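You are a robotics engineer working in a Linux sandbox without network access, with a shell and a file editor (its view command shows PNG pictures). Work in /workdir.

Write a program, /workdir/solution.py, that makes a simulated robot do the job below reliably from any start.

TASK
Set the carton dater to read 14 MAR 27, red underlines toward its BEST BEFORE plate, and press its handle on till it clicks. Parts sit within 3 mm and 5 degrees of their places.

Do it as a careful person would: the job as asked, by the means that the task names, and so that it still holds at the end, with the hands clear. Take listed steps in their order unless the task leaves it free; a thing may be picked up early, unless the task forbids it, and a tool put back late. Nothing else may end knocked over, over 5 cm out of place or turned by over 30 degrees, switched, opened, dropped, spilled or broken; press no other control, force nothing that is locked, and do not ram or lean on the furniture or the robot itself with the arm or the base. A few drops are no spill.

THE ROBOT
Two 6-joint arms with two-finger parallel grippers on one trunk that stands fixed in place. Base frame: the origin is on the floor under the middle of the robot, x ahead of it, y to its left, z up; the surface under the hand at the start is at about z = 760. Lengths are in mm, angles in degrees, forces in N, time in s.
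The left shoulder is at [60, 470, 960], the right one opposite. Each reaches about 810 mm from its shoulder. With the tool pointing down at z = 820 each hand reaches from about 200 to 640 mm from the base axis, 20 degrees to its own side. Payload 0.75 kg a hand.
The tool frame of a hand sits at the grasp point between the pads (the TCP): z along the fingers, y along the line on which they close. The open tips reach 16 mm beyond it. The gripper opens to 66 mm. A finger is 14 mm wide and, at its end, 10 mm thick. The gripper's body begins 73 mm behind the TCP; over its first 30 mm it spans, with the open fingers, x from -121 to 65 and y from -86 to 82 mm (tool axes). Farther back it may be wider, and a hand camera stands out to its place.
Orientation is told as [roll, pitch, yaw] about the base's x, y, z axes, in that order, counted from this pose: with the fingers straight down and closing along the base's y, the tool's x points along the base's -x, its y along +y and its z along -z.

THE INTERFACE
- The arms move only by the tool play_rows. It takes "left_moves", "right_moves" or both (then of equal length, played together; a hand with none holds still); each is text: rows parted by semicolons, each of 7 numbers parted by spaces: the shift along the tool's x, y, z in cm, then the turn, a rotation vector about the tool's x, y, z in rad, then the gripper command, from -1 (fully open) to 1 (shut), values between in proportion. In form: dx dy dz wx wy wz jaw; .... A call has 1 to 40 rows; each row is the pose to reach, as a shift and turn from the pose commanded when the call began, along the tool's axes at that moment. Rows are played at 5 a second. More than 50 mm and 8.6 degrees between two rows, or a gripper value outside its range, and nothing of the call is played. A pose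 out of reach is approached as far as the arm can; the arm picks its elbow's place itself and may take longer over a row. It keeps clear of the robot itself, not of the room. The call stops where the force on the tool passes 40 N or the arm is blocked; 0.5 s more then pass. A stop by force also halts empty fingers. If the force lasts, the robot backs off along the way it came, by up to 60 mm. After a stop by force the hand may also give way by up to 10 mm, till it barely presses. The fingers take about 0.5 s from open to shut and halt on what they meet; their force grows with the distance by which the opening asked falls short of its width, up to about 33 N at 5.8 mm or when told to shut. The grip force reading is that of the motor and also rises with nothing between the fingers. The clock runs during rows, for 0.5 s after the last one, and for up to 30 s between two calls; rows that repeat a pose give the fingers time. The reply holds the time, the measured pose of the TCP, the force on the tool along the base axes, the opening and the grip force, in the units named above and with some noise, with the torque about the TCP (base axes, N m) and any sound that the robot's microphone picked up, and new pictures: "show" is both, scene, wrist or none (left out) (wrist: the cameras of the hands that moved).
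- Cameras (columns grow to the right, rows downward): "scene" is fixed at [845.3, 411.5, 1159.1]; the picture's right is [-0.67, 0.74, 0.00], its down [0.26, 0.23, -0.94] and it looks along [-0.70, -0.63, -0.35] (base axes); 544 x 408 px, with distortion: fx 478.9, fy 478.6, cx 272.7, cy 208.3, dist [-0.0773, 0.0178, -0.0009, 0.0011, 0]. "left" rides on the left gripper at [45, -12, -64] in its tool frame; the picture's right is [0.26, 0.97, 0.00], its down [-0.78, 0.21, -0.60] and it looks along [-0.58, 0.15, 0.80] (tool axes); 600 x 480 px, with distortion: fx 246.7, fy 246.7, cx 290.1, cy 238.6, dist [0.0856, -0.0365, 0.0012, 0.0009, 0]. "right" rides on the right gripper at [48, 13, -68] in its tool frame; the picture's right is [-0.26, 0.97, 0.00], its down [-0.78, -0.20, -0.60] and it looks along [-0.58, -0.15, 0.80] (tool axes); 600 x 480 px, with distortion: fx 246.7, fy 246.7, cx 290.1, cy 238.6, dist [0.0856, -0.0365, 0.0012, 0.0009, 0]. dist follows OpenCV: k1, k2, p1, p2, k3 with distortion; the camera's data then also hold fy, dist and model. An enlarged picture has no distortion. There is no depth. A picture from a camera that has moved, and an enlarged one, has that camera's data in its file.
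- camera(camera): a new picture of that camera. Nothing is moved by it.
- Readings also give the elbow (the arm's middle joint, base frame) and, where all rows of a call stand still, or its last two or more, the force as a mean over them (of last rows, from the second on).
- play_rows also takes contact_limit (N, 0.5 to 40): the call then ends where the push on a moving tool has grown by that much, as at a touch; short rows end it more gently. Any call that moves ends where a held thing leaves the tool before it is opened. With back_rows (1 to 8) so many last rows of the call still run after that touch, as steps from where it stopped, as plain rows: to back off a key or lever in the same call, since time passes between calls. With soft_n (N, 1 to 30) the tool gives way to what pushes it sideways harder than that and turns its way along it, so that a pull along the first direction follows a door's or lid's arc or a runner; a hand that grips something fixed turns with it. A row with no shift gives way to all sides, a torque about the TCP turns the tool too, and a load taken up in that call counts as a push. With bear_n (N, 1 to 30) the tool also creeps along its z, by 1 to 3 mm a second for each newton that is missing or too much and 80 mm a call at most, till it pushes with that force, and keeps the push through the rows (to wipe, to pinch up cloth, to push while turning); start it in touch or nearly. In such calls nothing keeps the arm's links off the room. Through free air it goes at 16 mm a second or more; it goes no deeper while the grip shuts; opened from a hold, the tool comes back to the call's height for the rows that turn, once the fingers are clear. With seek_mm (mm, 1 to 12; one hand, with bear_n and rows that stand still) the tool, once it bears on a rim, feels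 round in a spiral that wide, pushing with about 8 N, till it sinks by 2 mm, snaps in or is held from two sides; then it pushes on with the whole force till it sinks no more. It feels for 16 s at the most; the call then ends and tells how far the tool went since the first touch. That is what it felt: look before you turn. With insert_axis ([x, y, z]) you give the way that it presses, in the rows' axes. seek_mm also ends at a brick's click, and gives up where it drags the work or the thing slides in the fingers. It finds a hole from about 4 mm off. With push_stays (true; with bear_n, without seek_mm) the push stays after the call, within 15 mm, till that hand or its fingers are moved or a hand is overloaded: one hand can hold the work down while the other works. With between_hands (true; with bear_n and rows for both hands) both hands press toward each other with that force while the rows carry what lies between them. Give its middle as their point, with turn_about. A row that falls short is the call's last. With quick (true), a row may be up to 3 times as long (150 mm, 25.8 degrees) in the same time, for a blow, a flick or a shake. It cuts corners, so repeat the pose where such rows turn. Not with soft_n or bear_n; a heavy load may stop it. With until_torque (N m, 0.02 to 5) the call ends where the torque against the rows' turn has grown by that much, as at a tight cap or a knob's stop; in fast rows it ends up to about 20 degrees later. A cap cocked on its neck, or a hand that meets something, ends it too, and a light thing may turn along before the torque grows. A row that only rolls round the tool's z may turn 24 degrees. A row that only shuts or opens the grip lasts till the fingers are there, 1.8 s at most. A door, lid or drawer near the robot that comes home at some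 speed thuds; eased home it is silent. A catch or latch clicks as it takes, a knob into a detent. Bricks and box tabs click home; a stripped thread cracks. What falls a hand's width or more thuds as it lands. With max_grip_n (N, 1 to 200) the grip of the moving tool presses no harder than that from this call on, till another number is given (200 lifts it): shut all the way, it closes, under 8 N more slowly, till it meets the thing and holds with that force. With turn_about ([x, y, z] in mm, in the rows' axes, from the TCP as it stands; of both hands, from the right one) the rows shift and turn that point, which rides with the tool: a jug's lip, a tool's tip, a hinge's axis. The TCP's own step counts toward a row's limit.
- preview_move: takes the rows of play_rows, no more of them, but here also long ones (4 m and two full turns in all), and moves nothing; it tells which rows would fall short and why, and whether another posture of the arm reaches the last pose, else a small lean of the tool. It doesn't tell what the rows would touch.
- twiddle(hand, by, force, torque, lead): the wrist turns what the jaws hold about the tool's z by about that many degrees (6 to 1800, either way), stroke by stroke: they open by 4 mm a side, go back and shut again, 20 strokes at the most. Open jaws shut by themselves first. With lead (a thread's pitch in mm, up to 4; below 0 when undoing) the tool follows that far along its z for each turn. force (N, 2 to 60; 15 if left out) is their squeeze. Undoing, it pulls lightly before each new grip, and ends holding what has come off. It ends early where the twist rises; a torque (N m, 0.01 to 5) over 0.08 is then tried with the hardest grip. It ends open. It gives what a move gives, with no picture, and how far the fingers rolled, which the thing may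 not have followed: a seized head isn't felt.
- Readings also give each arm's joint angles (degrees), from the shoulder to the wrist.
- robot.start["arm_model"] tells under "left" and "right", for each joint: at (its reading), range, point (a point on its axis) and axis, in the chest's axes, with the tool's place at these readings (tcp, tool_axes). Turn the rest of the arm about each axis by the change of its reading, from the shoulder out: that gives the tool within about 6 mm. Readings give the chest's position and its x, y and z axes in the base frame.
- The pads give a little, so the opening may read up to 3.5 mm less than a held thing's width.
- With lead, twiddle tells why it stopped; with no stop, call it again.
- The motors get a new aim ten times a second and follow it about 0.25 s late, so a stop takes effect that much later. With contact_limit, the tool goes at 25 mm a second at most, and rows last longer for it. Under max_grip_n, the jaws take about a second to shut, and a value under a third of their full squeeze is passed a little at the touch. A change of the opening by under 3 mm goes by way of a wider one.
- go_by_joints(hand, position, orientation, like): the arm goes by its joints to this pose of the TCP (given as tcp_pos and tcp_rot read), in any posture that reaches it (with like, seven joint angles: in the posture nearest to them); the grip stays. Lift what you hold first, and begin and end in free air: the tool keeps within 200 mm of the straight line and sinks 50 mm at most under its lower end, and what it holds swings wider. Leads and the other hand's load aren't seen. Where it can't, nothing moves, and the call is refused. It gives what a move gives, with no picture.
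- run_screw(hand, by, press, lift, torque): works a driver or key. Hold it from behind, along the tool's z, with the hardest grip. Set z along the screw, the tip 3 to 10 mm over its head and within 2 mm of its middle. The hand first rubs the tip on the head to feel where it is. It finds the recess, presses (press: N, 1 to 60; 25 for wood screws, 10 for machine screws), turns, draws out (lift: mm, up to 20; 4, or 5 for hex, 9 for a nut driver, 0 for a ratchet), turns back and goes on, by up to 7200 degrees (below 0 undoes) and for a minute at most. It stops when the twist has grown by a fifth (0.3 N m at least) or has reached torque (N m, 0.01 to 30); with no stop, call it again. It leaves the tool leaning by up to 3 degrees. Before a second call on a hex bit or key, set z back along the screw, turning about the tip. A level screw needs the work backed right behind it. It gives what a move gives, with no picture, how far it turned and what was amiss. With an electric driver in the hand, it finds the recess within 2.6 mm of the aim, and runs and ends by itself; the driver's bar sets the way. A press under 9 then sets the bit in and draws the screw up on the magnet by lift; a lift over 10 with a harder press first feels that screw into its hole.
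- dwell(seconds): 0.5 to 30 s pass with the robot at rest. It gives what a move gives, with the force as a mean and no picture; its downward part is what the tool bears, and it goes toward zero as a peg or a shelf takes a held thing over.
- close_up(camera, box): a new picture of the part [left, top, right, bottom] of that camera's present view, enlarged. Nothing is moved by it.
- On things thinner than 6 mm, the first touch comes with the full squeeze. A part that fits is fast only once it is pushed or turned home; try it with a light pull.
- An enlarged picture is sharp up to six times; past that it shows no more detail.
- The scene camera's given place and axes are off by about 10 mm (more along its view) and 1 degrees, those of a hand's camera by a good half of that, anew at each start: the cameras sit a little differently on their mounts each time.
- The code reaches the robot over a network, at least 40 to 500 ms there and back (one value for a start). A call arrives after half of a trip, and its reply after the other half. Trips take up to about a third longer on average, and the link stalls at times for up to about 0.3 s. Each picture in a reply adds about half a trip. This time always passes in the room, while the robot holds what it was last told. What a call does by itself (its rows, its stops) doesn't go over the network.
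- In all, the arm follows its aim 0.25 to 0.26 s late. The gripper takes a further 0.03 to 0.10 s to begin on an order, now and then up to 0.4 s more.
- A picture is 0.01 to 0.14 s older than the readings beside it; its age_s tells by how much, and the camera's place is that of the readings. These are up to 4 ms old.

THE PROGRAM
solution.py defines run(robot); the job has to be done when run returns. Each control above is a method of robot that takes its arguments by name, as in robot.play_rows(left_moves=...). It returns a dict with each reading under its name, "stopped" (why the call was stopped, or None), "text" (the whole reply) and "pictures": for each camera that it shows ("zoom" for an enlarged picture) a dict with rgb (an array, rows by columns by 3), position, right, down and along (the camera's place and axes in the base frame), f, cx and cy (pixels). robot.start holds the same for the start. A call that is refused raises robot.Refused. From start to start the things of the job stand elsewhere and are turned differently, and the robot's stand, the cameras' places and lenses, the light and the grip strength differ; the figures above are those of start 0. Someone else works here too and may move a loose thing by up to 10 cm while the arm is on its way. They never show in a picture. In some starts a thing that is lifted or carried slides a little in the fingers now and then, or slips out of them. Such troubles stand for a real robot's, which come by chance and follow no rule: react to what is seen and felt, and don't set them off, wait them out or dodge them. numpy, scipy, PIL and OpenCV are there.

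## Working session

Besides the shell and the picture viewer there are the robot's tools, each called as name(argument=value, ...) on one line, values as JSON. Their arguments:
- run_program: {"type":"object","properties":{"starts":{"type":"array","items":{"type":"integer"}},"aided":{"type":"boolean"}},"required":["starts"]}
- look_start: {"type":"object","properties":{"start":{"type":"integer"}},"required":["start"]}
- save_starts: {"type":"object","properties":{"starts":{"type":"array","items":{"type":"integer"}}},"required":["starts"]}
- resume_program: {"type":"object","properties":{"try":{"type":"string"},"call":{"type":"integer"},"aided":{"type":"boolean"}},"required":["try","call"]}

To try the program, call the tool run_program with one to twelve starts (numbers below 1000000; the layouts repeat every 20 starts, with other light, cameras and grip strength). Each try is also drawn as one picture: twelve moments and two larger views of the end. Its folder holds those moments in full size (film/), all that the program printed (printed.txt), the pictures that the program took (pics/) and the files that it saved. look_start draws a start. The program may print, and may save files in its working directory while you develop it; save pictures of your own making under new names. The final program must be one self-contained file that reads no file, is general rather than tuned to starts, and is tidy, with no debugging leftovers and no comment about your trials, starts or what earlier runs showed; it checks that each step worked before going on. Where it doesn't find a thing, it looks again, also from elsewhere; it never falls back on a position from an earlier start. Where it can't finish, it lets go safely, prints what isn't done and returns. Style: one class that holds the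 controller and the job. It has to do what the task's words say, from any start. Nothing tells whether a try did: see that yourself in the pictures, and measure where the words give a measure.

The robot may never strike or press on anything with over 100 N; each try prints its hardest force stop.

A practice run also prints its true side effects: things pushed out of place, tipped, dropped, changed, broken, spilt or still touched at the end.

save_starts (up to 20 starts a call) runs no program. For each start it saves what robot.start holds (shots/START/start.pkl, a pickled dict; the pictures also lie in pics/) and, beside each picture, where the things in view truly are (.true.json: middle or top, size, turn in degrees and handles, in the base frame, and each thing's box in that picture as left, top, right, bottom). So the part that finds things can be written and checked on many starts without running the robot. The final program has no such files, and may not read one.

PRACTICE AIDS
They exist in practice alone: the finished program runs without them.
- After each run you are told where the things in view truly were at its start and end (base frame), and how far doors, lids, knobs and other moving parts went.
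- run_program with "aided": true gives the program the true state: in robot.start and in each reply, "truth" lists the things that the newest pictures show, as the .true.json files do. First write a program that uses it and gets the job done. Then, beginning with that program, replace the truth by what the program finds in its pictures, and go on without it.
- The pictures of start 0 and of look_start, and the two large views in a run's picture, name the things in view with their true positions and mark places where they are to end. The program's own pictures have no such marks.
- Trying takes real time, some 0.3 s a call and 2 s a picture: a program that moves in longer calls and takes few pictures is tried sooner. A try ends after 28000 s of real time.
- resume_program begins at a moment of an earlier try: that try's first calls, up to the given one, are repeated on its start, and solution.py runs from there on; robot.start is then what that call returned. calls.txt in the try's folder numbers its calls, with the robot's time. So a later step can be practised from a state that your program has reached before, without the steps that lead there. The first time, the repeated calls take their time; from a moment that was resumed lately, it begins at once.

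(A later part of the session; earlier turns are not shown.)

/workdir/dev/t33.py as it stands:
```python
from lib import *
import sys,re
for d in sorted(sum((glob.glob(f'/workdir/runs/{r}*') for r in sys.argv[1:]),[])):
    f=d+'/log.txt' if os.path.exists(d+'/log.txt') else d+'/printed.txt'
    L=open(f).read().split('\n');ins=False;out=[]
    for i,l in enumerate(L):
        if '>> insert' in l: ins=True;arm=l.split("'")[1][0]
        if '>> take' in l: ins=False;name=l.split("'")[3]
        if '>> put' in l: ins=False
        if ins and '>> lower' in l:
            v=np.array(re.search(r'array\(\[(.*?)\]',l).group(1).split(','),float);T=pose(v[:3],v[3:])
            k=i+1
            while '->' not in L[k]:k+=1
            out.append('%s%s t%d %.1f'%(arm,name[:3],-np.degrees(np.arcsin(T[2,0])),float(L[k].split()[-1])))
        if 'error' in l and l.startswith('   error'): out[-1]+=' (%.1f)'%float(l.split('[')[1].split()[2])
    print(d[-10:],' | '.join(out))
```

run_program(starts=[4,7,1,6,9,10,11,12,13,14])

```text
start 4: the program crashed; ended at 0 s after 0 calls; force stops 0; side effects: none; picture: runs/015_start4/film.png
truly, at the start (base frame, mm): dater frame middle [348.0, -55.0, 774.0], turned -110.0 degrees; digit seven block middle [333.0, 201.0, 781.0], turned -71.0 degrees; digit one block middle [360.0, 121.0, 781.0], turned -71.0 degrees; march block middle [392.0, 221.0, 781.0], turned -71.0 degrees; digit two block middle [405.0, 181.0, 781.0], turned -71.0 degrees; digit four block middle [433.0, 102.0, 781.0], turned -71.0 degrees; dater handle middle [404.0, -321.0, 794.0], turned 30.0 degrees; may block middle [347.0, 161.0, 781.0], turned -71.0 degrees; digit three block middle [374.0, 82.0, 781.0], turned -71.0 degrees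; digit nine block middle [419.0, 141.0, 781.0], turned -71.0 degrees; type case middle [383.0, 151.0, 767.0], turned -71.0 degrees; teacup middle [570.0, 150.0, 791.0], turned 60.0 degrees; sealed nutmeg pouch middle [575.0, -135.0, 767.0]; teacup middle [580.0, 30.0, 791.0], turned -70.0 degrees; waybill sticker middle [575.0, -320.0, 761.0], turned -94.0 degrees; label backing card middle [575.0, -320.0, 760.0], turned -94.0 degrees
truly, at the end (base frame, mm): dater frame middle [348.0, -55.0, 774.0], turned -110.0 degrees; digit seven block middle [333.0, 201.0, 781.0], turned -71.0 degrees; digit one block middle [360.0, 121.0, 781.0], turned -71.0 degrees; march block middle [392.0, 221.0, 781.0], turned -71.0 degrees; digit two block middle [405.0, 181.0, 781.0], turned -71.0 degrees; digit four block middle [433.0, 102.0, 781.0], turned -71.0 degrees; dater handle middle [404.0, -321.0, 794.0], turned 30.0 degrees; may block middle [347.0, 161.0, 781.0], turned -71.0 degrees; digit three block middle [374.0, 82.0, 781.0], turned -71.0 degrees; digit nine block middle [419.0, 141.0, 781.0], turned -71.0 degrees; type case middle [383.0, 151.0, 767.0], turned -71.0 degrees; teacup middle [570.0, 150.0, 791.0], turned 60.0 degrees; sealed nutmeg pouch middle [575.0, -135.0, 767.0]; teacup middle [580.0, 30.0, 791.0], turned -70.0 degrees; waybill sticker middle [575.0, -320.0, 761.0], turned -94.0 degrees; label backing card middle [575.0, -320.0, 760.0], turned -94.0 degrees
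Traceback (most recent call last):
  File "solution.py", line 1323, in run
    _run(robot)
    ~~~~^^^^^^^
  File "solution.py", line 1233, in run
    Dater(robot).run()
    ~~~~~~~~~~~~~~~~^^
  File "solution.py", line 1220, in run
    self.calibrate()
    ~~~~~~~~~~~~~~^^
  File "solution.py", line 1296, in w
    r = g(self, *a, **k)
        ^
UnboundLocalError: cannot access local variable 'g' where it is not associated with a value

start 7: the program crashed; ended at 0 s after 0 calls; force stops 0; side effects: none; picture: runs/015_start7/film.png
truly, at the start (base frame, mm): dater frame middle [404.0, -82.0, 774.0], turned -102.0 degrees; digit seven block middle [338.0, 279.0, 781.0], turned -81.0 degrees; digit one block middle [351.0, 196.0, 781.0], turned -81.0 degrees; march block middle [399.0, 288.0, 781.0], turned -81.0 degrees; digit two block middle [406.0, 246.0, 781.0], turned -81.0 degrees; digit four block middle [418.0, 163.0, 781.0], turned -81.0 degrees; dater handle middle [365.0, -258.0, 794.0], turned -119.0 degrees; digit three block middle [357.0, 154.0, 781.0], turned -81.0 degrees; digit nine block middle [412.0, 205.0, 781.0], turned -81.0 degrees; may block middle [344.0, 237.0, 781.0], turned -81.0 degrees; type case middle [378.0, 221.0, 767.0], turned -81.0 degrees; teacup middle [620.0, 200.0, 791.0], turned 60.0 degrees; teacup middle [630.0, 80.0, 791.0], turned -70.0 degrees; sealed nutmeg pouch middle [625.0, -85.0, 767.0]; waybill sticker middle [625.0, -270.0, 761.0], turned -94.0 degrees; label backing card middle [625.0, -270.0, 760.0], turned -94.0 degrees
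truly, at the end (base frame, mm): dater frame middle [404.0, -82.0, 774.0], turned -102.0 degrees; digit seven block middle [338.0, 279.0, 781.0], turned -81.0 degrees; digit one block middle [351.0, 196.0, 781.0], turned -81.0 degrees; march block middle [399.0, 288.0, 781.0], turned -81.0 degrees; digit two block middle [406.0, 246.0, 781.0], turned -81.0 degrees; digit four block middle [418.0, 163.0, 781.0], turned -81.0 degrees; dater handle middle [365.0, -258.0, 794.0], turned -119.0 degrees; digit three block middle [357.0, 154.0, 781.0], turned -81.0 degrees; digit nine block middle [412.0, 205.0, 781.0], turned -81.0 degrees; may block middle [344.0, 237.0, 781.0], turned -81.0 degrees; type case middle [378.0, 221.0, 767.0], turned -81.0 degrees; teacup middle [620.0, 200.0, 791.0], turned 60.0 degrees; teacup middle [630.0, 80.0, 791.0], turned -70.0 degrees; sealed nutmeg pouch middle [625.0, -85.0, 767.0]; waybill sticker middle [625.0, -270.0, 761.0], turned -94.0 degrees; label backing card middle [625.0, -270.0, 760.0], turned -94.0 degrees
Traceback (most recent call last):
  File "solution.py", line 1323, in run
    _run(robot)
    ~~~~^^^^^^^
  File "solution.py", line 1233, in run
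    Dater(robot).run()
    ~~~~~~~~~~~~~~~~^^
  File "solution.py", line 1220, in run
    self.calibrate()
    ~~~~~~~~~~~~~~^^
  File "solution.py", line 1296, in w
    r = g(self, *a, **k)
        ^
UnboundLocalError: cannot access local variable 'g' where it is not associated with a value

start 1: the program crashed; ended at 0 s after 0 calls; force stops 0; side effects: none; picture: runs/015_start1/film.png
truly, at the start (base frame, mm): dater frame middle [372.0, -107.0, 774.0], turned 32.0 degrees; digit seven block middle [299.0, 180.0, 781.0], turned -89.0 degrees; digit one block middle [301.0, 96.0, 781.0], turned -89.0 degrees; march block middle [361.0, 182.0, 781.0], turned -89.0 degrees; digit two block middle [362.0, 140.0, 781.0], turned -89.0 degrees; digit four block middle [363.0, 56.0, 781.0], turned -89.0 degrees; dater handle middle [387.0, -416.0, 794.0], turned -16.0 degrees; digit nine block middle [363.0, 98.0, 781.0], turned -89.0 degrees; digit three block middle [301.0, 54.0, 781.0], turned -89.0 degrees; may block middle [300.0, 138.0, 781.0], turned -89.0 degrees; type case middle [331.0, 118.0, 767.0], turned -89.0 degrees; waybill sticker middle [575.0, -420.0, 761.0], turned -94.0 degrees; label backing card middle [575.0, -420.0, 760.0], turned -94.0 degrees; teacup middle [570.0, 50.0, 791.0], turned 60.0 degrees; sealed nutmeg pouch middle [575.0, -235.0, 767.0]; thank-you card middle [560.0, 190.0, 761.0], turned -95.0 degrees
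truly, at the end (base frame, mm): dater frame middle [372.0, -107.0, 774.0], turned 32.0 degrees; digit seven block middle [299.0, 180.0, 781.0], turned -89.0 degrees; digit one block middle [301.0, 96.0, 781.0], turned -89.0 degrees; march block middle [361.0, 182.0, 781.0], turned -89.0 degrees; digit two block middle [362.0, 140.0, 781.0], turned -89.0 degrees; digit four block middle [363.0, 56.0, 781.0], turned -89.0 degrees; dater handle middle [387.0, -416.0, 794.0], turned -16.0 degrees; digit nine block middle [363.0, 98.0, 781.0], turned -89.0 degrees; digit three block middle [301.0, 54.0, 781.0], turned -89.0 degrees; may block middle [300.0, 138.0, 781.0], turned -89.0 degrees; type case middle [331.0, 118.0, 767.0], turned -89.0 degrees; waybill sticker middle [575.0, -420.0, 761.0], turned -94.0 degrees; label backing card middle [575.0, -420.0, 760.0], turned -94.0 degrees; teacup middle [570.0, 50.0, 791.0], turned 60.0 degrees; sealed nutmeg pouch middle [575.0, -235.0, 767.0]; thank-you card middle [560.0, 190.0, 761.0], turned -95.0 degrees
Traceback (most recent call last):
  File "solution.py", line 1323, in run
    _run(robot)
    ~~~~^^^^^^^
  File "solution.py", line 1233, in run
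    Dater(robot).run()
    ~~~~~~~~~~~~~~~~^^
  File "solution.py", line 1220, in run
    self.calibrate()
    ~~~~~~~~~~~~~~^^
  File "solution.py", line 1296, in w
    r = g(self, *a, **k)
        ^
UnboundLocalError: cannot access local variable 'g' where it is not associated with a value

start 6: the program crashed; ended at 0 s after 0 calls; force stops 0; side effects: none; picture: runs/015_start6/film.png
truly, at the start (base frame, mm): dater frame middle [290.0, -188.0, 774.0], turned 85.0 degrees; digit seven block middle [312.0, 184.0, 781.0], turned -71.0 degrees; digit one block middle [340.0, 104.0, 781.0], turned -71.0 degrees; march block middle [371.0, 204.0, 781.0], turned -71.0 degrees; digit two block middle [385.0, 164.0, 781.0], turned -71.0 degrees; digit four block middle [412.0, 85.0, 781.0], turned -71.0 degrees; dater handle middle [483.0, -224.0, 794.0], turned -87.0 degrees; digit three block middle [353.0, 64.0, 781.0], turned -71.0 degrees; may block middle [326.0, 144.0, 781.0], turned -71.0 degrees; digit nine block middle [398.0, 124.0, 781.0], turned -71.0 degrees; type case middle [362.0, 134.0, 767.0], turned -71.0 degrees; teacup middle [580.0, 80.0, 791.0], turned -70.0 degrees; teacup middle [570.0, 200.0, 791.0], turned 60.0 degrees; sealed nutmeg pouch middle [575.0, -85.0, 767.0]; teaspoon middle [660.0, 170.0, 767.0], turned -85.0 degrees; thank-you card middle [560.0, 340.0, 761.0], turned -95.0 degrees
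truly, at the end (base frame, mm): dater frame middle [290.0, -188.0, 774.0], turned 85.0 degrees; digit seven block middle [312.0, 184.0, 781.0], turned -71.0 degrees; digit one block middle [340.0, 104.0, 781.0], turned -71.0 degrees; march block middle [371.0, 204.0, 781.0], turned -71.0 degrees; digit two block middle [385.0, 164.0, 781.0], turned -71.0 degrees; digit four block middle [412.0, 85.0, 781.0], turned -71.0 degrees; dater handle middle [483.0, -224.0, 794.0], turned -87.0 degrees; digit three block middle [353.0, 64.0, 781.0], turned -71.0 degrees; may block middle [326.0, 144.0, 781.0], turned -71.0 degrees; digit nine block middle [398.0, 124.0, 781.0], turned -71.0 degrees; type case middle [362.0, 134.0, 767.0], turned -71.0 degrees; teacup middle [580.0, 80.0, 791.0], turned -70.0 degrees; teacup middle [570.0, 200.0, 791.0], turned 60.0 degrees; sealed nutmeg pouch middle [575.0, -85.0, 767.0]; teaspoon middle [660.0, 170.0, 767.0], turned -85.0 degrees; thank-you card middle [560.0, 340.0, 761.0], turned -95.0 degrees
Traceback (most recent call last):
  File "solution.py", line 1323, in run
    _run(robot)
    ~~~~^^^^^^^
  File "solution.py", line 1233, in run
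    Dater(robot).run()
    ~~~~~~~~~~~~~~~~^^
  File "solution.py", line 1220, in run
    self.calibrate()
    ~~~~~~~~~~~~~~^^
  File "solution.py", line 1296, in w
    r = g(self, *a, **k)
        ^
UnboundLocalError: cannot access local variable 'g' where it is not associated with a value

start 9: the program crashed; ended at 0 s after 0 calls; force stops 0; side effects: none; picture: runs/015_start9/film.png
truly, at the start (base frame, mm): dater frame middle [322.0, -118.0, 774.0], turned 104.0 degrees; digit seven block middle [369.0, 157.0, 781.0], turned -102.0 degrees; digit one block middle [352.0, 75.0, 781.0], turned -102.0 degrees; march block middle [430.0, 145.0, 781.0], turned -102.0 degrees; digit two block middle [421.0, 104.0, 781.0], turned -102.0 degrees; digit four block middle [405.0, 21.0, 781.0], turned -102.0 degrees; dater handle middle [436.0, -281.0, 794.0], turned -144.0 degrees; may block middle [361.0, 116.0, 781.0], turned -102.0 degrees; digit three block middle [344.0, 34.0, 781.0], turned -102.0 degrees; digit nine block middle [413.0, 63.0, 781.0], turned -102.0 degrees; type case middle [387.0, 89.0, 767.0], turned -102.0 degrees; teacup middle [570.0, 50.0, 791.0], turned 60.0 degrees; thank-you card middle [560.0, 190.0, 761.0], turned -95.0 degrees; teacup middle [580.0, -70.0, 791.0], turned -70.0 degrees; teaspoon middle [660.0, 20.0, 767.0], turned -85.0 degrees; sealed nutmeg pouch middle [575.0, -235.0, 767.0]
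truly, at the end (base frame, mm): dater frame middle [322.0, -118.0, 774.0], turned 104.0 degrees; digit seven block middle [369.0, 157.0, 781.0], turned -102.0 degrees; digit one block middle [352.0, 75.0, 781.0], turned -102.0 degrees; march block middle [430.0, 145.0, 781.0], turned -102.0 degrees; digit two block middle [421.0, 104.0, 781.0], turned -102.0 degrees; digit four block middle [405.0, 21.0, 781.0], turned -102.0 degrees; dater handle middle [436.0, -281.0, 794.0], turned -144.0 degrees; may block middle [361.0, 116.0, 781.0], turned -102.0 degrees; digit three block middle [344.0, 34.0, 781.0], turned -102.0 degrees; digit nine block middle [413.0, 63.0, 781.0], turned -102.0 degrees; type case middle [387.0, 89.0, 767.0], turned -102.0 degrees; teacup middle [570.0, 50.0, 791.0], turned 60.0 degrees; thank-you card middle [560.0, 190.0, 761.0], turned -95.0 degrees; teacup middle [580.0, -70.0, 791.0], turned -70.0 degrees; teaspoon middle [660.0, 20.0, 767.0], turned -85.0 degrees; sealed nutmeg pouch middle [575.0, -235.0, 767.0]
Traceback (most recent call last):
  File "solution.py", line 1323, in run
    _run(robot)
    ~~~~^^^^^^^
  File "solution.py", line 1233, in run
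    Dater(robot).run()
    ~~~~~~~~~~~~~~~~^^
  File "solution.py", line 1220, in run
    self.calibrate()
    ~~~~~~~~~~~~~~^^
  File "solution.py", line 1296, in w
    r = g(self, *a, **k)
        ^
UnboundLocalError: cannot access local variable 'g' where it is not associated with a value

start 10: the program crashed; ended at 0 s after 0 calls; force stops 0; side effects: none; picture: runs/015_start10/film.png
truly, at the start (base frame, mm): dater frame middle [423.0, -90.0, 774.0], turned -78.0 degrees; digit seven block middle [332.0, 251.0, 781.0], turned -59.0 degrees; digit one block middle [374.0, 179.0, 781.0], turned -59.0 degrees; march block middle [385.0, 283.0, 781.0], turned -59.0 degrees; digit two block middle [406.0, 247.0, 781.0], turned -59.0 degrees; digit four block middle [449.0, 174.0, 781.0], turned -59.0 degrees; dater handle middle [343.0, -272.0, 794.0], turned -29.0 degrees; may block middle [353.0, 215.0, 781.0], turned -59.0 degrees; digit three block middle [396.0, 143.0, 781.0], turned -59.0 degrees; digit nine block middle [428.0, 210.0, 781.0], turned -59.0 degrees; type case middle [390.0, 213.0, 767.0], turned -59.0 degrees; sealed nutmeg pouch middle [575.0, -135.0, 767.0]; teacup middle [570.0, 150.0, 791.0], turned 60.0 degrees; waybill sticker middle [575.0, -320.0, 761.0], turned -94.0 degrees; label backing card middle [575.0, -320.0, 760.0], turned -94.0 degrees; teacup middle [580.0, 30.0, 791.0], turned -70.0 degrees
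truly, at the end (base frame, mm): dater frame middle [423.0, -90.0, 774.0], turned -78.0 degrees; digit seven block middle [332.0, 251.0, 781.0], turned -59.0 degrees; digit one block middle [374.0, 179.0, 781.0], turned -59.0 degrees; march block middle [385.0, 283.0, 781.0], turned -59.0 degrees; digit two block middle [406.0, 247.0, 781.0], turned -59.0 degrees; digit four block middle [449.0, 174.0, 781.0], turned -59.0 degrees; dater handle middle [343.0, -272.0, 794.0], turned -29.0 degrees; may block middle [353.0, 215.0, 781.0], turned -59.0 degrees; digit three block middle [396.0, 143.0, 781.0], turned -59.0 degrees; digit nine block middle [428.0, 210.0, 781.0], turned -59.0 degrees; type case middle [390.0, 213.0, 767.0], turned -59.0 degrees; sealed nutmeg pouch middle [575.0, -135.0, 767.0]; teacup middle [570.0, 150.0, 791.0], turned 60.0 degrees; waybill sticker middle [575.0, -320.0, 761.0], turned -94.0 degrees; label backing card middle [575.0, -320.0, 760.0], turned -94.0 degrees; teacup middle [580.0, 30.0, 791.0], turned -70.0 degrees
Traceback (most recent call last):
  File "solution.py", line 1323, in run
    _run(robot)
    ~~~~^^^^^^^
  File "solution.py", line 1233, in run
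    Dater(robot).run()
    ~~~~~~~~~~~~~~~~^^
  File "solution.py", line 1220, in run
    self.calibrate()
    ~~~~~~~~~~~~~~^^
  File "solution.py", line 1296, in w
    r = g(self, *a, **k)
        ^
UnboundLocalError: cannot access local variable 'g' where it is not associated with a value

start 11: the program crashed; ended at 0 s after 0 calls; force stops 0; side effects: none; picture: runs/015_start11/film.png
truly, at the start (base frame, mm): dater frame middle [331.0, -132.0, 774.0], turned 46.0 degrees; digit seven block middle [315.0, 141.0, 781.0], turned -51.0 degrees; digit one block middle [368.0, 76.0, 781.0], turned -51.0 degrees; march block middle [363.0, 181.0, 781.0], turned -51.0 degrees; digit two block middle [390.0, 148.0, 781.0], turned -51.0 degrees; digit four block middle [443.0, 83.0, 781.0], turned -51.0 degrees; dater handle middle [459.0, -164.0, 794.0], turned -80.0 degrees; may block middle [342.0, 109.0, 781.0], turned -51.0 degrees; digit three block middle [395.0, 44.0, 781.0], turned -51.0 degrees; type case middle [379.0, 112.0, 767.0], turned -51.0 degrees; digit nine block middle [416.0, 116.0, 781.0], turned -51.0 degrees; sealed nutmeg pouch middle [575.0, -235.0, 767.0]; teacup middle [580.0, -70.0, 791.0], turned -70.0 degrees; waybill sticker middle [575.0, -420.0, 761.0], turned -94.0 degrees; label backing card middle [575.0, -420.0, 760.0], turned -94.0 degrees; teacup middle [570.0, 50.0, 791.0], turned 60.0 degrees
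truly, at the end (base frame, mm): dater frame middle [331.0, -132.0, 774.0], turned 46.0 degrees; digit seven block middle [315.0, 141.0, 781.0], turned -51.0 degrees; digit one block middle [368.0, 76.0, 781.0], turned -51.0 degrees; march block middle [363.0, 181.0, 781.0], turned -51.0 degrees; digit two block middle [390.0, 148.0, 781.0], turned -51.0 degrees; digit four block middle [443.0, 83.0, 781.0], turned -51.0 degrees; dater handle middle [459.0, -164.0, 794.0], turned -80.0 degrees; may block middle [342.0, 109.0, 781.0], turned -51.0 degrees; digit three block middle [395.0, 44.0, 781.0], turned -51.0 degrees; type case middle [379.0, 112.0, 767.0], turned -51.0 degrees; digit nine block middle [416.0, 116.0, 781.0], turned -51.0 degrees; sealed nutmeg pouch middle [575.0, -235.0, 767.0]; teacup middle [580.0, -70.0, 791.0], turned -70.0 degrees; waybill sticker middle [575.0, -420.0, 761.0], turned -94.0 degrees; label backing card middle [575.0, -420.0, 760.0], turned -94.0 degrees; teacup middle [570.0, 50.0, 791.0], turned 60.0 degrees
Traceback (most recent call last):
  File "solution.py", line 1323, in run
    _run(robot)
    ~~~~^^^^^^^
  File "solution.py", line 1233, in run
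    Dater(robot).run()
    ~~~~~~~~~~~~~~~~^^
  File "solution.py", line 1220, in run
    self.calibrate()
    ~~~~~~~~~~~~~~^^
  File "solution.py", line 1296, in w
    r = g(self, *a, **k)
        ^
UnboundLocalError: cannot access local variable 'g' where it is not associated with a value

start 12: the program crashed; ended at 0 s after 0 calls; force stops 0; side effects: none; picture: runs/015_start12/film.png
truly, at the start (base frame, mm): dater frame middle [389.0, 163.0, 774.0], turned 1.0 degrees; digit seven block middle [344.0, 390.0, 781.0], turned -65.0 degrees; digit one block middle [380.0, 314.0, 781.0], turned -65.0 degrees; march block middle [400.0, 416.0, 781.0], turned -65.0 degrees; digit two block middle [395.0, 368.0, 789.0], turned -158.0 degrees; digit four block middle [454.0, 302.0, 781.0], turned -65.0 degrees; dater handle middle [488.0, -81.0, 794.0], turned -157.0 degrees; may block middle [362.0, 352.0, 781.0], turned -65.0 degrees; digit three block middle [398.0, 276.0, 781.0], turned -65.0 degrees; digit nine block middle [436.0, 340.0, 781.0], turned -65.0 degrees; type case middle [399.0, 346.0, 767.0], turned -65.0 degrees; sealed nutmeg pouch middle [625.0, 15.0, 766.0]; teacup middle [630.0, 180.0, 791.0], turned -70.0 degrees; waybill sticker middle [625.0, -170.0, 761.0], turned -94.0 degrees; label backing card middle [625.0, -170.0, 760.0], turned -94.0 degrees; teacup middle [620.0, 300.0, 791.0], turned 60.0 degrees
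truly, at the end (base frame, mm): dater frame middle [389.0, 163.0, 774.0], turned 1.0 degrees; digit seven block middle [344.0, 390.0, 781.0], turned -65.0 degrees; digit one block middle [380.0, 314.0, 781.0], turned -65.0 degrees; march block middle [400.0, 416.0, 781.0], turned -65.0 degrees; digit two block middle [395.0, 368.0, 789.0], turned -158.0 degrees; digit four block middle [454.0, 302.0, 781.0], turned -65.0 degrees; dater handle middle [488.0, -81.0, 794.0], turned -157.0 degrees; may block middle [362.0, 352.0, 781.0], turned -65.0 degrees; digit three block middle [398.0, 276.0, 781.0], turned -65.0 degrees; digit nine block middle [436.0, 340.0, 781.0], turned -65.0 degrees; type case middle [399.0, 346.0, 767.0], turned -65.0 degrees; sealed nutmeg pouch middle [625.0, 15.0, 766.0]; teacup middle [630.0, 180.0, 791.0], turned -70.0 degrees; waybill sticker middle [625.0, -170.0, 761.0], turned -94.0 degrees; label backing card middle [625.0, -170.0, 760.0], turned -94.0 degrees; teacup middle [620.0, 300.0, 791.0], turned 60.0 degrees
Traceback (most recent call last):
  File "solution.py", line 1323, in run
    _run(robot)
    ~~~~^^^^^^^
  File "solution.py", line 1233, in run
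    Dater(robot).run()
    ~~~~~~~~~~~~~~~~^^
  File "solution.py", line 1220, in run
    self.calibrate()
    ~~~~~~~~~~~~~~^^
  File "solution.py", line 1296, in w
    r = g(self, *a, **k)
        ^
UnboundLocalError: cannot access local variable 'g' where it is not associated with a value

start 13: the program crashed; ended at 0 s after 0 calls; force stops 0; side effects: none; picture: runs/015_start13/film.png
truly, at the start (base frame, mm): dater frame middle [448.0, -108.0, 774.0], turned 159.0 degrees; digit seven block middle [378.0, 197.0, 781.0], turned -85.0 degrees; digit one block middle [385.0, 113.0, 781.0], turned -85.0 degrees; march block middle [418.0, 209.0, 789.0], turned 2.0 degrees; digit two block middle [443.0, 160.0, 781.0], turned -85.0 degrees; digit four block middle [450.0, 76.0, 781.0], turned -85.0 degrees; dater handle middle [452.0, -330.0, 794.0], turned -36.0 degrees; digit three block middle [388.0, 71.0, 781.0], turned -85.0 degrees; may block middle [381.0, 155.0, 781.0], turned -85.0 degrees; digit nine block middle [446.0, 118.0, 781.0], turned -85.0 degrees; type case middle [414.0, 137.0, 767.0], turned -85.0 degrees; sealed nutmeg pouch middle [625.0, -185.0, 767.0]; teacup middle [620.0, 100.0, 791.0], turned 60.0 degrees; teacup middle [630.0, -20.0, 791.0], turned -70.0 degrees; thank-you card middle [610.0, 240.0, 761.0], turned -95.0 degrees; waybill sticker middle [625.0, -370.0, 761.0], turned -94.0 degrees
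truly, at the end (base frame, mm): dater frame middle [448.0, -108.0, 774.0], turned 159.0 degrees; digit seven block middle [378.0, 197.0, 781.0], turned -85.0 degrees; digit one block middle [385.0, 113.0, 781.0], turned -85.0 degrees; march block middle [418.0, 209.0, 789.0], turned 2.0 degrees; digit two block middle [443.0, 160.0, 781.0], turned -85.0 degrees; digit four block middle [450.0, 76.0, 781.0], turned -85.0 degrees; dater handle middle [452.0, -330.0, 794.0], turned -36.0 degrees; digit three block middle [388.0, 71.0, 781.0], turned -85.0 degrees; may block middle [381.0, 155.0, 781.0], turned -85.0 degrees; digit nine block middle [446.0, 118.0, 781.0], turned -85.0 degrees; type case middle [414.0, 137.0, 767.0], turned -85.0 degrees; sealed nutmeg pouch middle [625.0, -185.0, 767.0]; teacup middle [620.0, 100.0, 791.0], turned 60.0 degrees; teacup middle [630.0, -20.0, 791.0], turned -70.0 degrees; thank-you card middle [610.0, 240.0, 761.0], turned -95.0 degrees; waybill sticker middle [625.0, -370.0, 761.0], turned -94.0 degrees
Traceback (most recent call last):
  File "solution.py", line 1323, in run
    _run(robot)
    ~~~~^^^^^^^
  File "solution.py", line 1233, in run
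    Dater(robot).run()
    ~~~~~~~~~~~~~~~~^^
  File "solution.py", line 1220, in run
    self.calibrate()
    ~~~~~~~~~~~~~~^^
  File "solution.py", line 1296, in w
    r = g(self, *a, **k)
        ^
UnboundLocalError: cannot access local variable 'g' where it is not associated with a value

start 14: the program crashed; ended at 0 s after 0 calls; force stops 0; side effects: none; picture: runs/015_start14/film.png
truly, at the start (base frame, mm): dater frame middle [423.0, -51.0, 774.0], turned -66.0 degrees; digit seven block middle [341.0, 232.0, 781.0], turned -85.0 degrees; digit one block middle [349.0, 148.0, 781.0], turned -85.0 degrees; march block middle [403.0, 237.0, 781.0], turned -85.0 degrees; digit two block middle [407.0, 195.0, 781.0], turned -85.0 degrees; digit four block middle [401.0, 110.0, 789.0], turned -120.0 degrees; dater handle middle [379.0, -222.0, 794.0], turned 166.0 degrees; digit three block middle [353.0, 106.0, 781.0], turned -85.0 degrees; may block middle [345.0, 190.0, 781.0], turned -85.0 degrees; digit nine block middle [411.0, 153.0, 781.0], turned -85.0 degrees; type case middle [378.0, 172.0, 767.0], turned -85.0 degrees; sealed nutmeg pouch middle [575.0, -135.0, 767.0]; teacup middle [570.0, 150.0, 791.0], turned 60.0 degrees; teacup middle [580.0, 30.0, 791.0], turned -70.0 degrees; waybill sticker middle [575.0, -320.0, 761.0], turned -94.0 degrees; label backing card middle [575.0, -320.0, 760.0], turned -94.0 degrees
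truly, at the end (base frame, mm): dater frame middle [423.0, -51.0, 774.0], turned -66.0 degrees; digit seven block middle [341.0, 232.0, 781.0], turned -85.0 degrees; digit one block middle [349.0, 148.0, 781.0], turned -85.0 degrees; march block middle [403.0, 237.0, 781.0], turned -85.0 degrees; digit two block middle [407.0, 195.0, 781.0], turned -85.0 degrees; digit four block middle [401.0, 110.0, 789.0], turned -120.0 degrees; dater handle middle [379.0, -222.0, 794.0], turned 166.0 degrees; digit three block middle [353.0, 106.0, 781.0], turned -85.0 degrees; may block middle [345.0, 190.0, 781.0], turned -85.0 degrees; digit nine block middle [411.0, 153.0, 781.0], turned -85.0 degrees; type case middle [378.0, 172.0, 767.0], turned -85.0 degrees; sealed nutmeg pouch middle [575.0, -135.0, 767.0]; teacup middle [570.0, 150.0, 791.0], turned 60.0 degrees; teacup middle [580.0, 30.0, 791.0], turned -70.0 degrees; waybill sticker middle [575.0, -320.0, 761.0], turned -94.0 degrees; label backing card middle [575.0, -320.0, 760.0], turned -94.0 degrees
Traceback (most recent call last):
  File "solution.py", line 1323, in run
    _run(robot)
    ~~~~^^^^^^^
  File "solution.py", line 1233, in run
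    Dater(robot).run()
    ~~~~~~~~~~~~~~~~^^
  File "solution.py", line 1220, in run
    self.calibrate()
    ~~~~~~~~~~~~~~^^
  File "solution.py", line 1296, in w
    r = g(self, *a, **k)
        ^
UnboundLocalError: cannot access local variable 'g' where it is not associated with a value
```

```bash
cd /workdir/dev; python t33.py 015
```

```text
015_start1 
15_start10 
15_start11 
15_start12 
15_start13 
15_start14 
015_start4 
015_start6 
015_start7 
015_start9 
```

```bash
cd /workdir; ls; ls src dev; cat src/build.sh; cat src/z_debug.py; wc -l src/*.py
```

```text
__pycache__
dev
pics
runs
shots
solution.py
src
start0
dev:
a.png
b.png
base.py
calib.pkl
geo1.py
geofit.py
glyphs.pkl
kin.py
lib.py
m_left.png
m_right.png
m_scene.png
mont.py
plan.py
plate.pkl
plot.py
reach.py
sh.py
sheet.py
st.sh
t1.py
t10.py
t11.py
t12.py
t13.py
t14.py
t15.py
t16.py
t17.py
t18.py
t19.py
t2.py
t20.py
t21.py
t22.py
t23.py
t3.py
t30.py
t31.py
t32.py
t33.py
t34.py
t35.py
t4.py
t5.py
t6.py
t7.py
t8.py
t9.py
tops.pkl
tri.py
vis.py

src:
a_geo.py
b_shapes.py
build.sh
c_vision.py
d_ctrl.py
e_job.py
e_test.py
t_fine.py
t_fric.py
z_debug.py
#!/bin/sh
cd /workdir/src; cat a_geo.py b_shapes.py c_vision.py d_ctrl.py e_job.py $1 > ../solution.py; python -m py_compile ../solution.py && wc -l ../solution.py


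import pickle, time
np.set_printoptions(precision=2, suppress=True, linewidth=200)
DBG = SimpleNamespace(views=[], fits=[], pics=0, moves=[], truth=None)


def _wrap():
    C = Dater
    follow, view_of, photograph = C.follow, C.view_of, C.photograph

    def f(self, arm, path, free=True):
        q0 = self.joints(arm); tr = arm.trail.copy()
        follow(self, arm, path, free)
        q = self.joints(arm)
        e = self.tips_at(arm, q)[:3, 3] - self.tips_at(arm, path[-1])[:3, 3]
        DBG.moves.append((self.reply['clock'], arm.hand, q0, np.array(path), q, tr, free, self.reply[arm.hand + '_wrist_force']))
        if VERBOSE:
            print('   mv %.1f' % self.reply['clock'], arm.hand[0], len(path), 'd', self.tips_at(arm, path[-1])[:3, 3] - self.tips_at(arm, q0)[:3, 3], 'err', e, 'dq', q - path[-1], '' if free else ('F', self.reply[arm.hand + '_wrist_force']))
    C.follow = f

    nudge = C.nudge

    def nd(self, arm, turn, free=True):
        q0 = self.joints(arm)
        nudge(self, arm, turn, free)
        q = self.joints(arm); P = lambda j: (self.tips_at(arm, j) @ pose((0, 0, 20)))[:3, 3]
        if VERBOSE:
            print('   nd %.1f' % self.reply['clock'], arm.hand[0], 'd', P(q0 + turn) - P(q0), 'err', P(q) - P(q0 + turn), 'spin %.2f' % (q - q0 - turn)[5], '' if free else ('F', self.reply[arm.hand + '_wrist_force']))
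    C.nudge = nd

    def ph(self, arm, points=None):
        p = photograph(self, arm, points); DBG.pics += 1; p['n'] = DBG.pics
        return p
    C.photograph = ph

    def vo(self, arm, p):
        v = view_of(self, arm, p); v.n = p['n']
        DBG.views.append(dict(n=p['n'], hand=arm.hand, focal=v.focal, centre=v.centre, pose=v.pose, tips=v.tips, joints=v.joints, balance=arm.balance, width=self.reply[arm.hand + '_grip_width'], things=dict(self.things), holds=arm.holds, hold=arm.hold, clock=self.reply['clock'], camera=arm.camera, mount=arm.mount))
        return v
    C.view_of = vo
    track = C.track
    play = C.play

    def pl(self, arm, commands, **k):
        try:
            play(self, arm, commands, **k)
        finally:
            odd = [l for l in self.reply['text'].split('\n') if not l.startswith(('left_', 'right_', 'chest', 'clock', 'left joints allow', 'right joints allow'))]
            if odd: print('   TEXT', self.reply['clock'], odd, repr(self.reply.get('heard')), repr(self.reply['stopped']))
    C.play = pl

    def tk(self, arm, view, name, guess, *a, **k):
        fit = track(self, arm, view, name, guess, *a, **k)
        DBG.fits.append((view.n, name, fit))
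        print('  pic', view.n, 'track', name, 'score %.2f n %d' % (fit.score, fit.count), 'moved', twist(inv(guess) @ fit.pose), 'at', fit.pose[:3, 3], '%.1f' % heading(fit.pose))
        return fit
    C.track = tk
    for n in [n for n in ('calibrate', 'search', 'take', 'put_down', 'insert', 'seat', 'press', 'recover', 'inspect', 'choose_spot', 'release', 'lower') if hasattr(C, n)]:
        def mk(n, g):
            def w(self, *a, **k):
                print('%.1f' % self.reply['clock'], '>>', n, [x.hand if hasattr(x, 'hand') else x if isinstance(x, str) else twist(x) if getattr(x, 'shape', 0) == (4, 4) else '.' for x in a])
                r = g(self, *a, **k)
                if n == 'calibrate':
                    for arm in self.arms: print(arm.hand, 'offsets', arm.offsets, 'mount', arm.mount, 'cam', arm.camera[:3, 3], 'bal', arm.balance)
                    for g in self.sightings: print('  ', g.arm.hand, g.mark.name, g.mark.pose[:2, 3], self.disagreement(g))
                    print({k: (v[:3, 3], round(heading(v), 1)) for k, v in self.things.items()})
                if isinstance(r, (bool, np.bool_, float)): print('   ->', r)
                return r
            setattr(C, n, w)
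        mk(n, getattr(C, n))


VERBOSE = True
_print = print
_LOG = []


def print(*a):
    line = ' '.join(str(x) for x in a); _LOG.append(line)
    if line.startswith(('Trouble', 'Not done', 'The dater', '   TEXT')): _print(line[:230])


_wrap()
_run = run


def run(robot):
    try:
        _run(robot)
    finally:
        open('log.txt', 'w').write('\n'.join(_LOG))
        pickle.dump(vars(DBG), open('dbg.pkl', 'wb'))
  122 src/a_geo.py
  169 src/b_shapes.py
  199 src/c_vision.py
  491 src/d_ctrl.py
  252 src/e_job.py
   58 src/e_test.py
   53 src/t_fine.py
   24 src/t_fric.py
   93 src/z_debug.py
 1461 total
```

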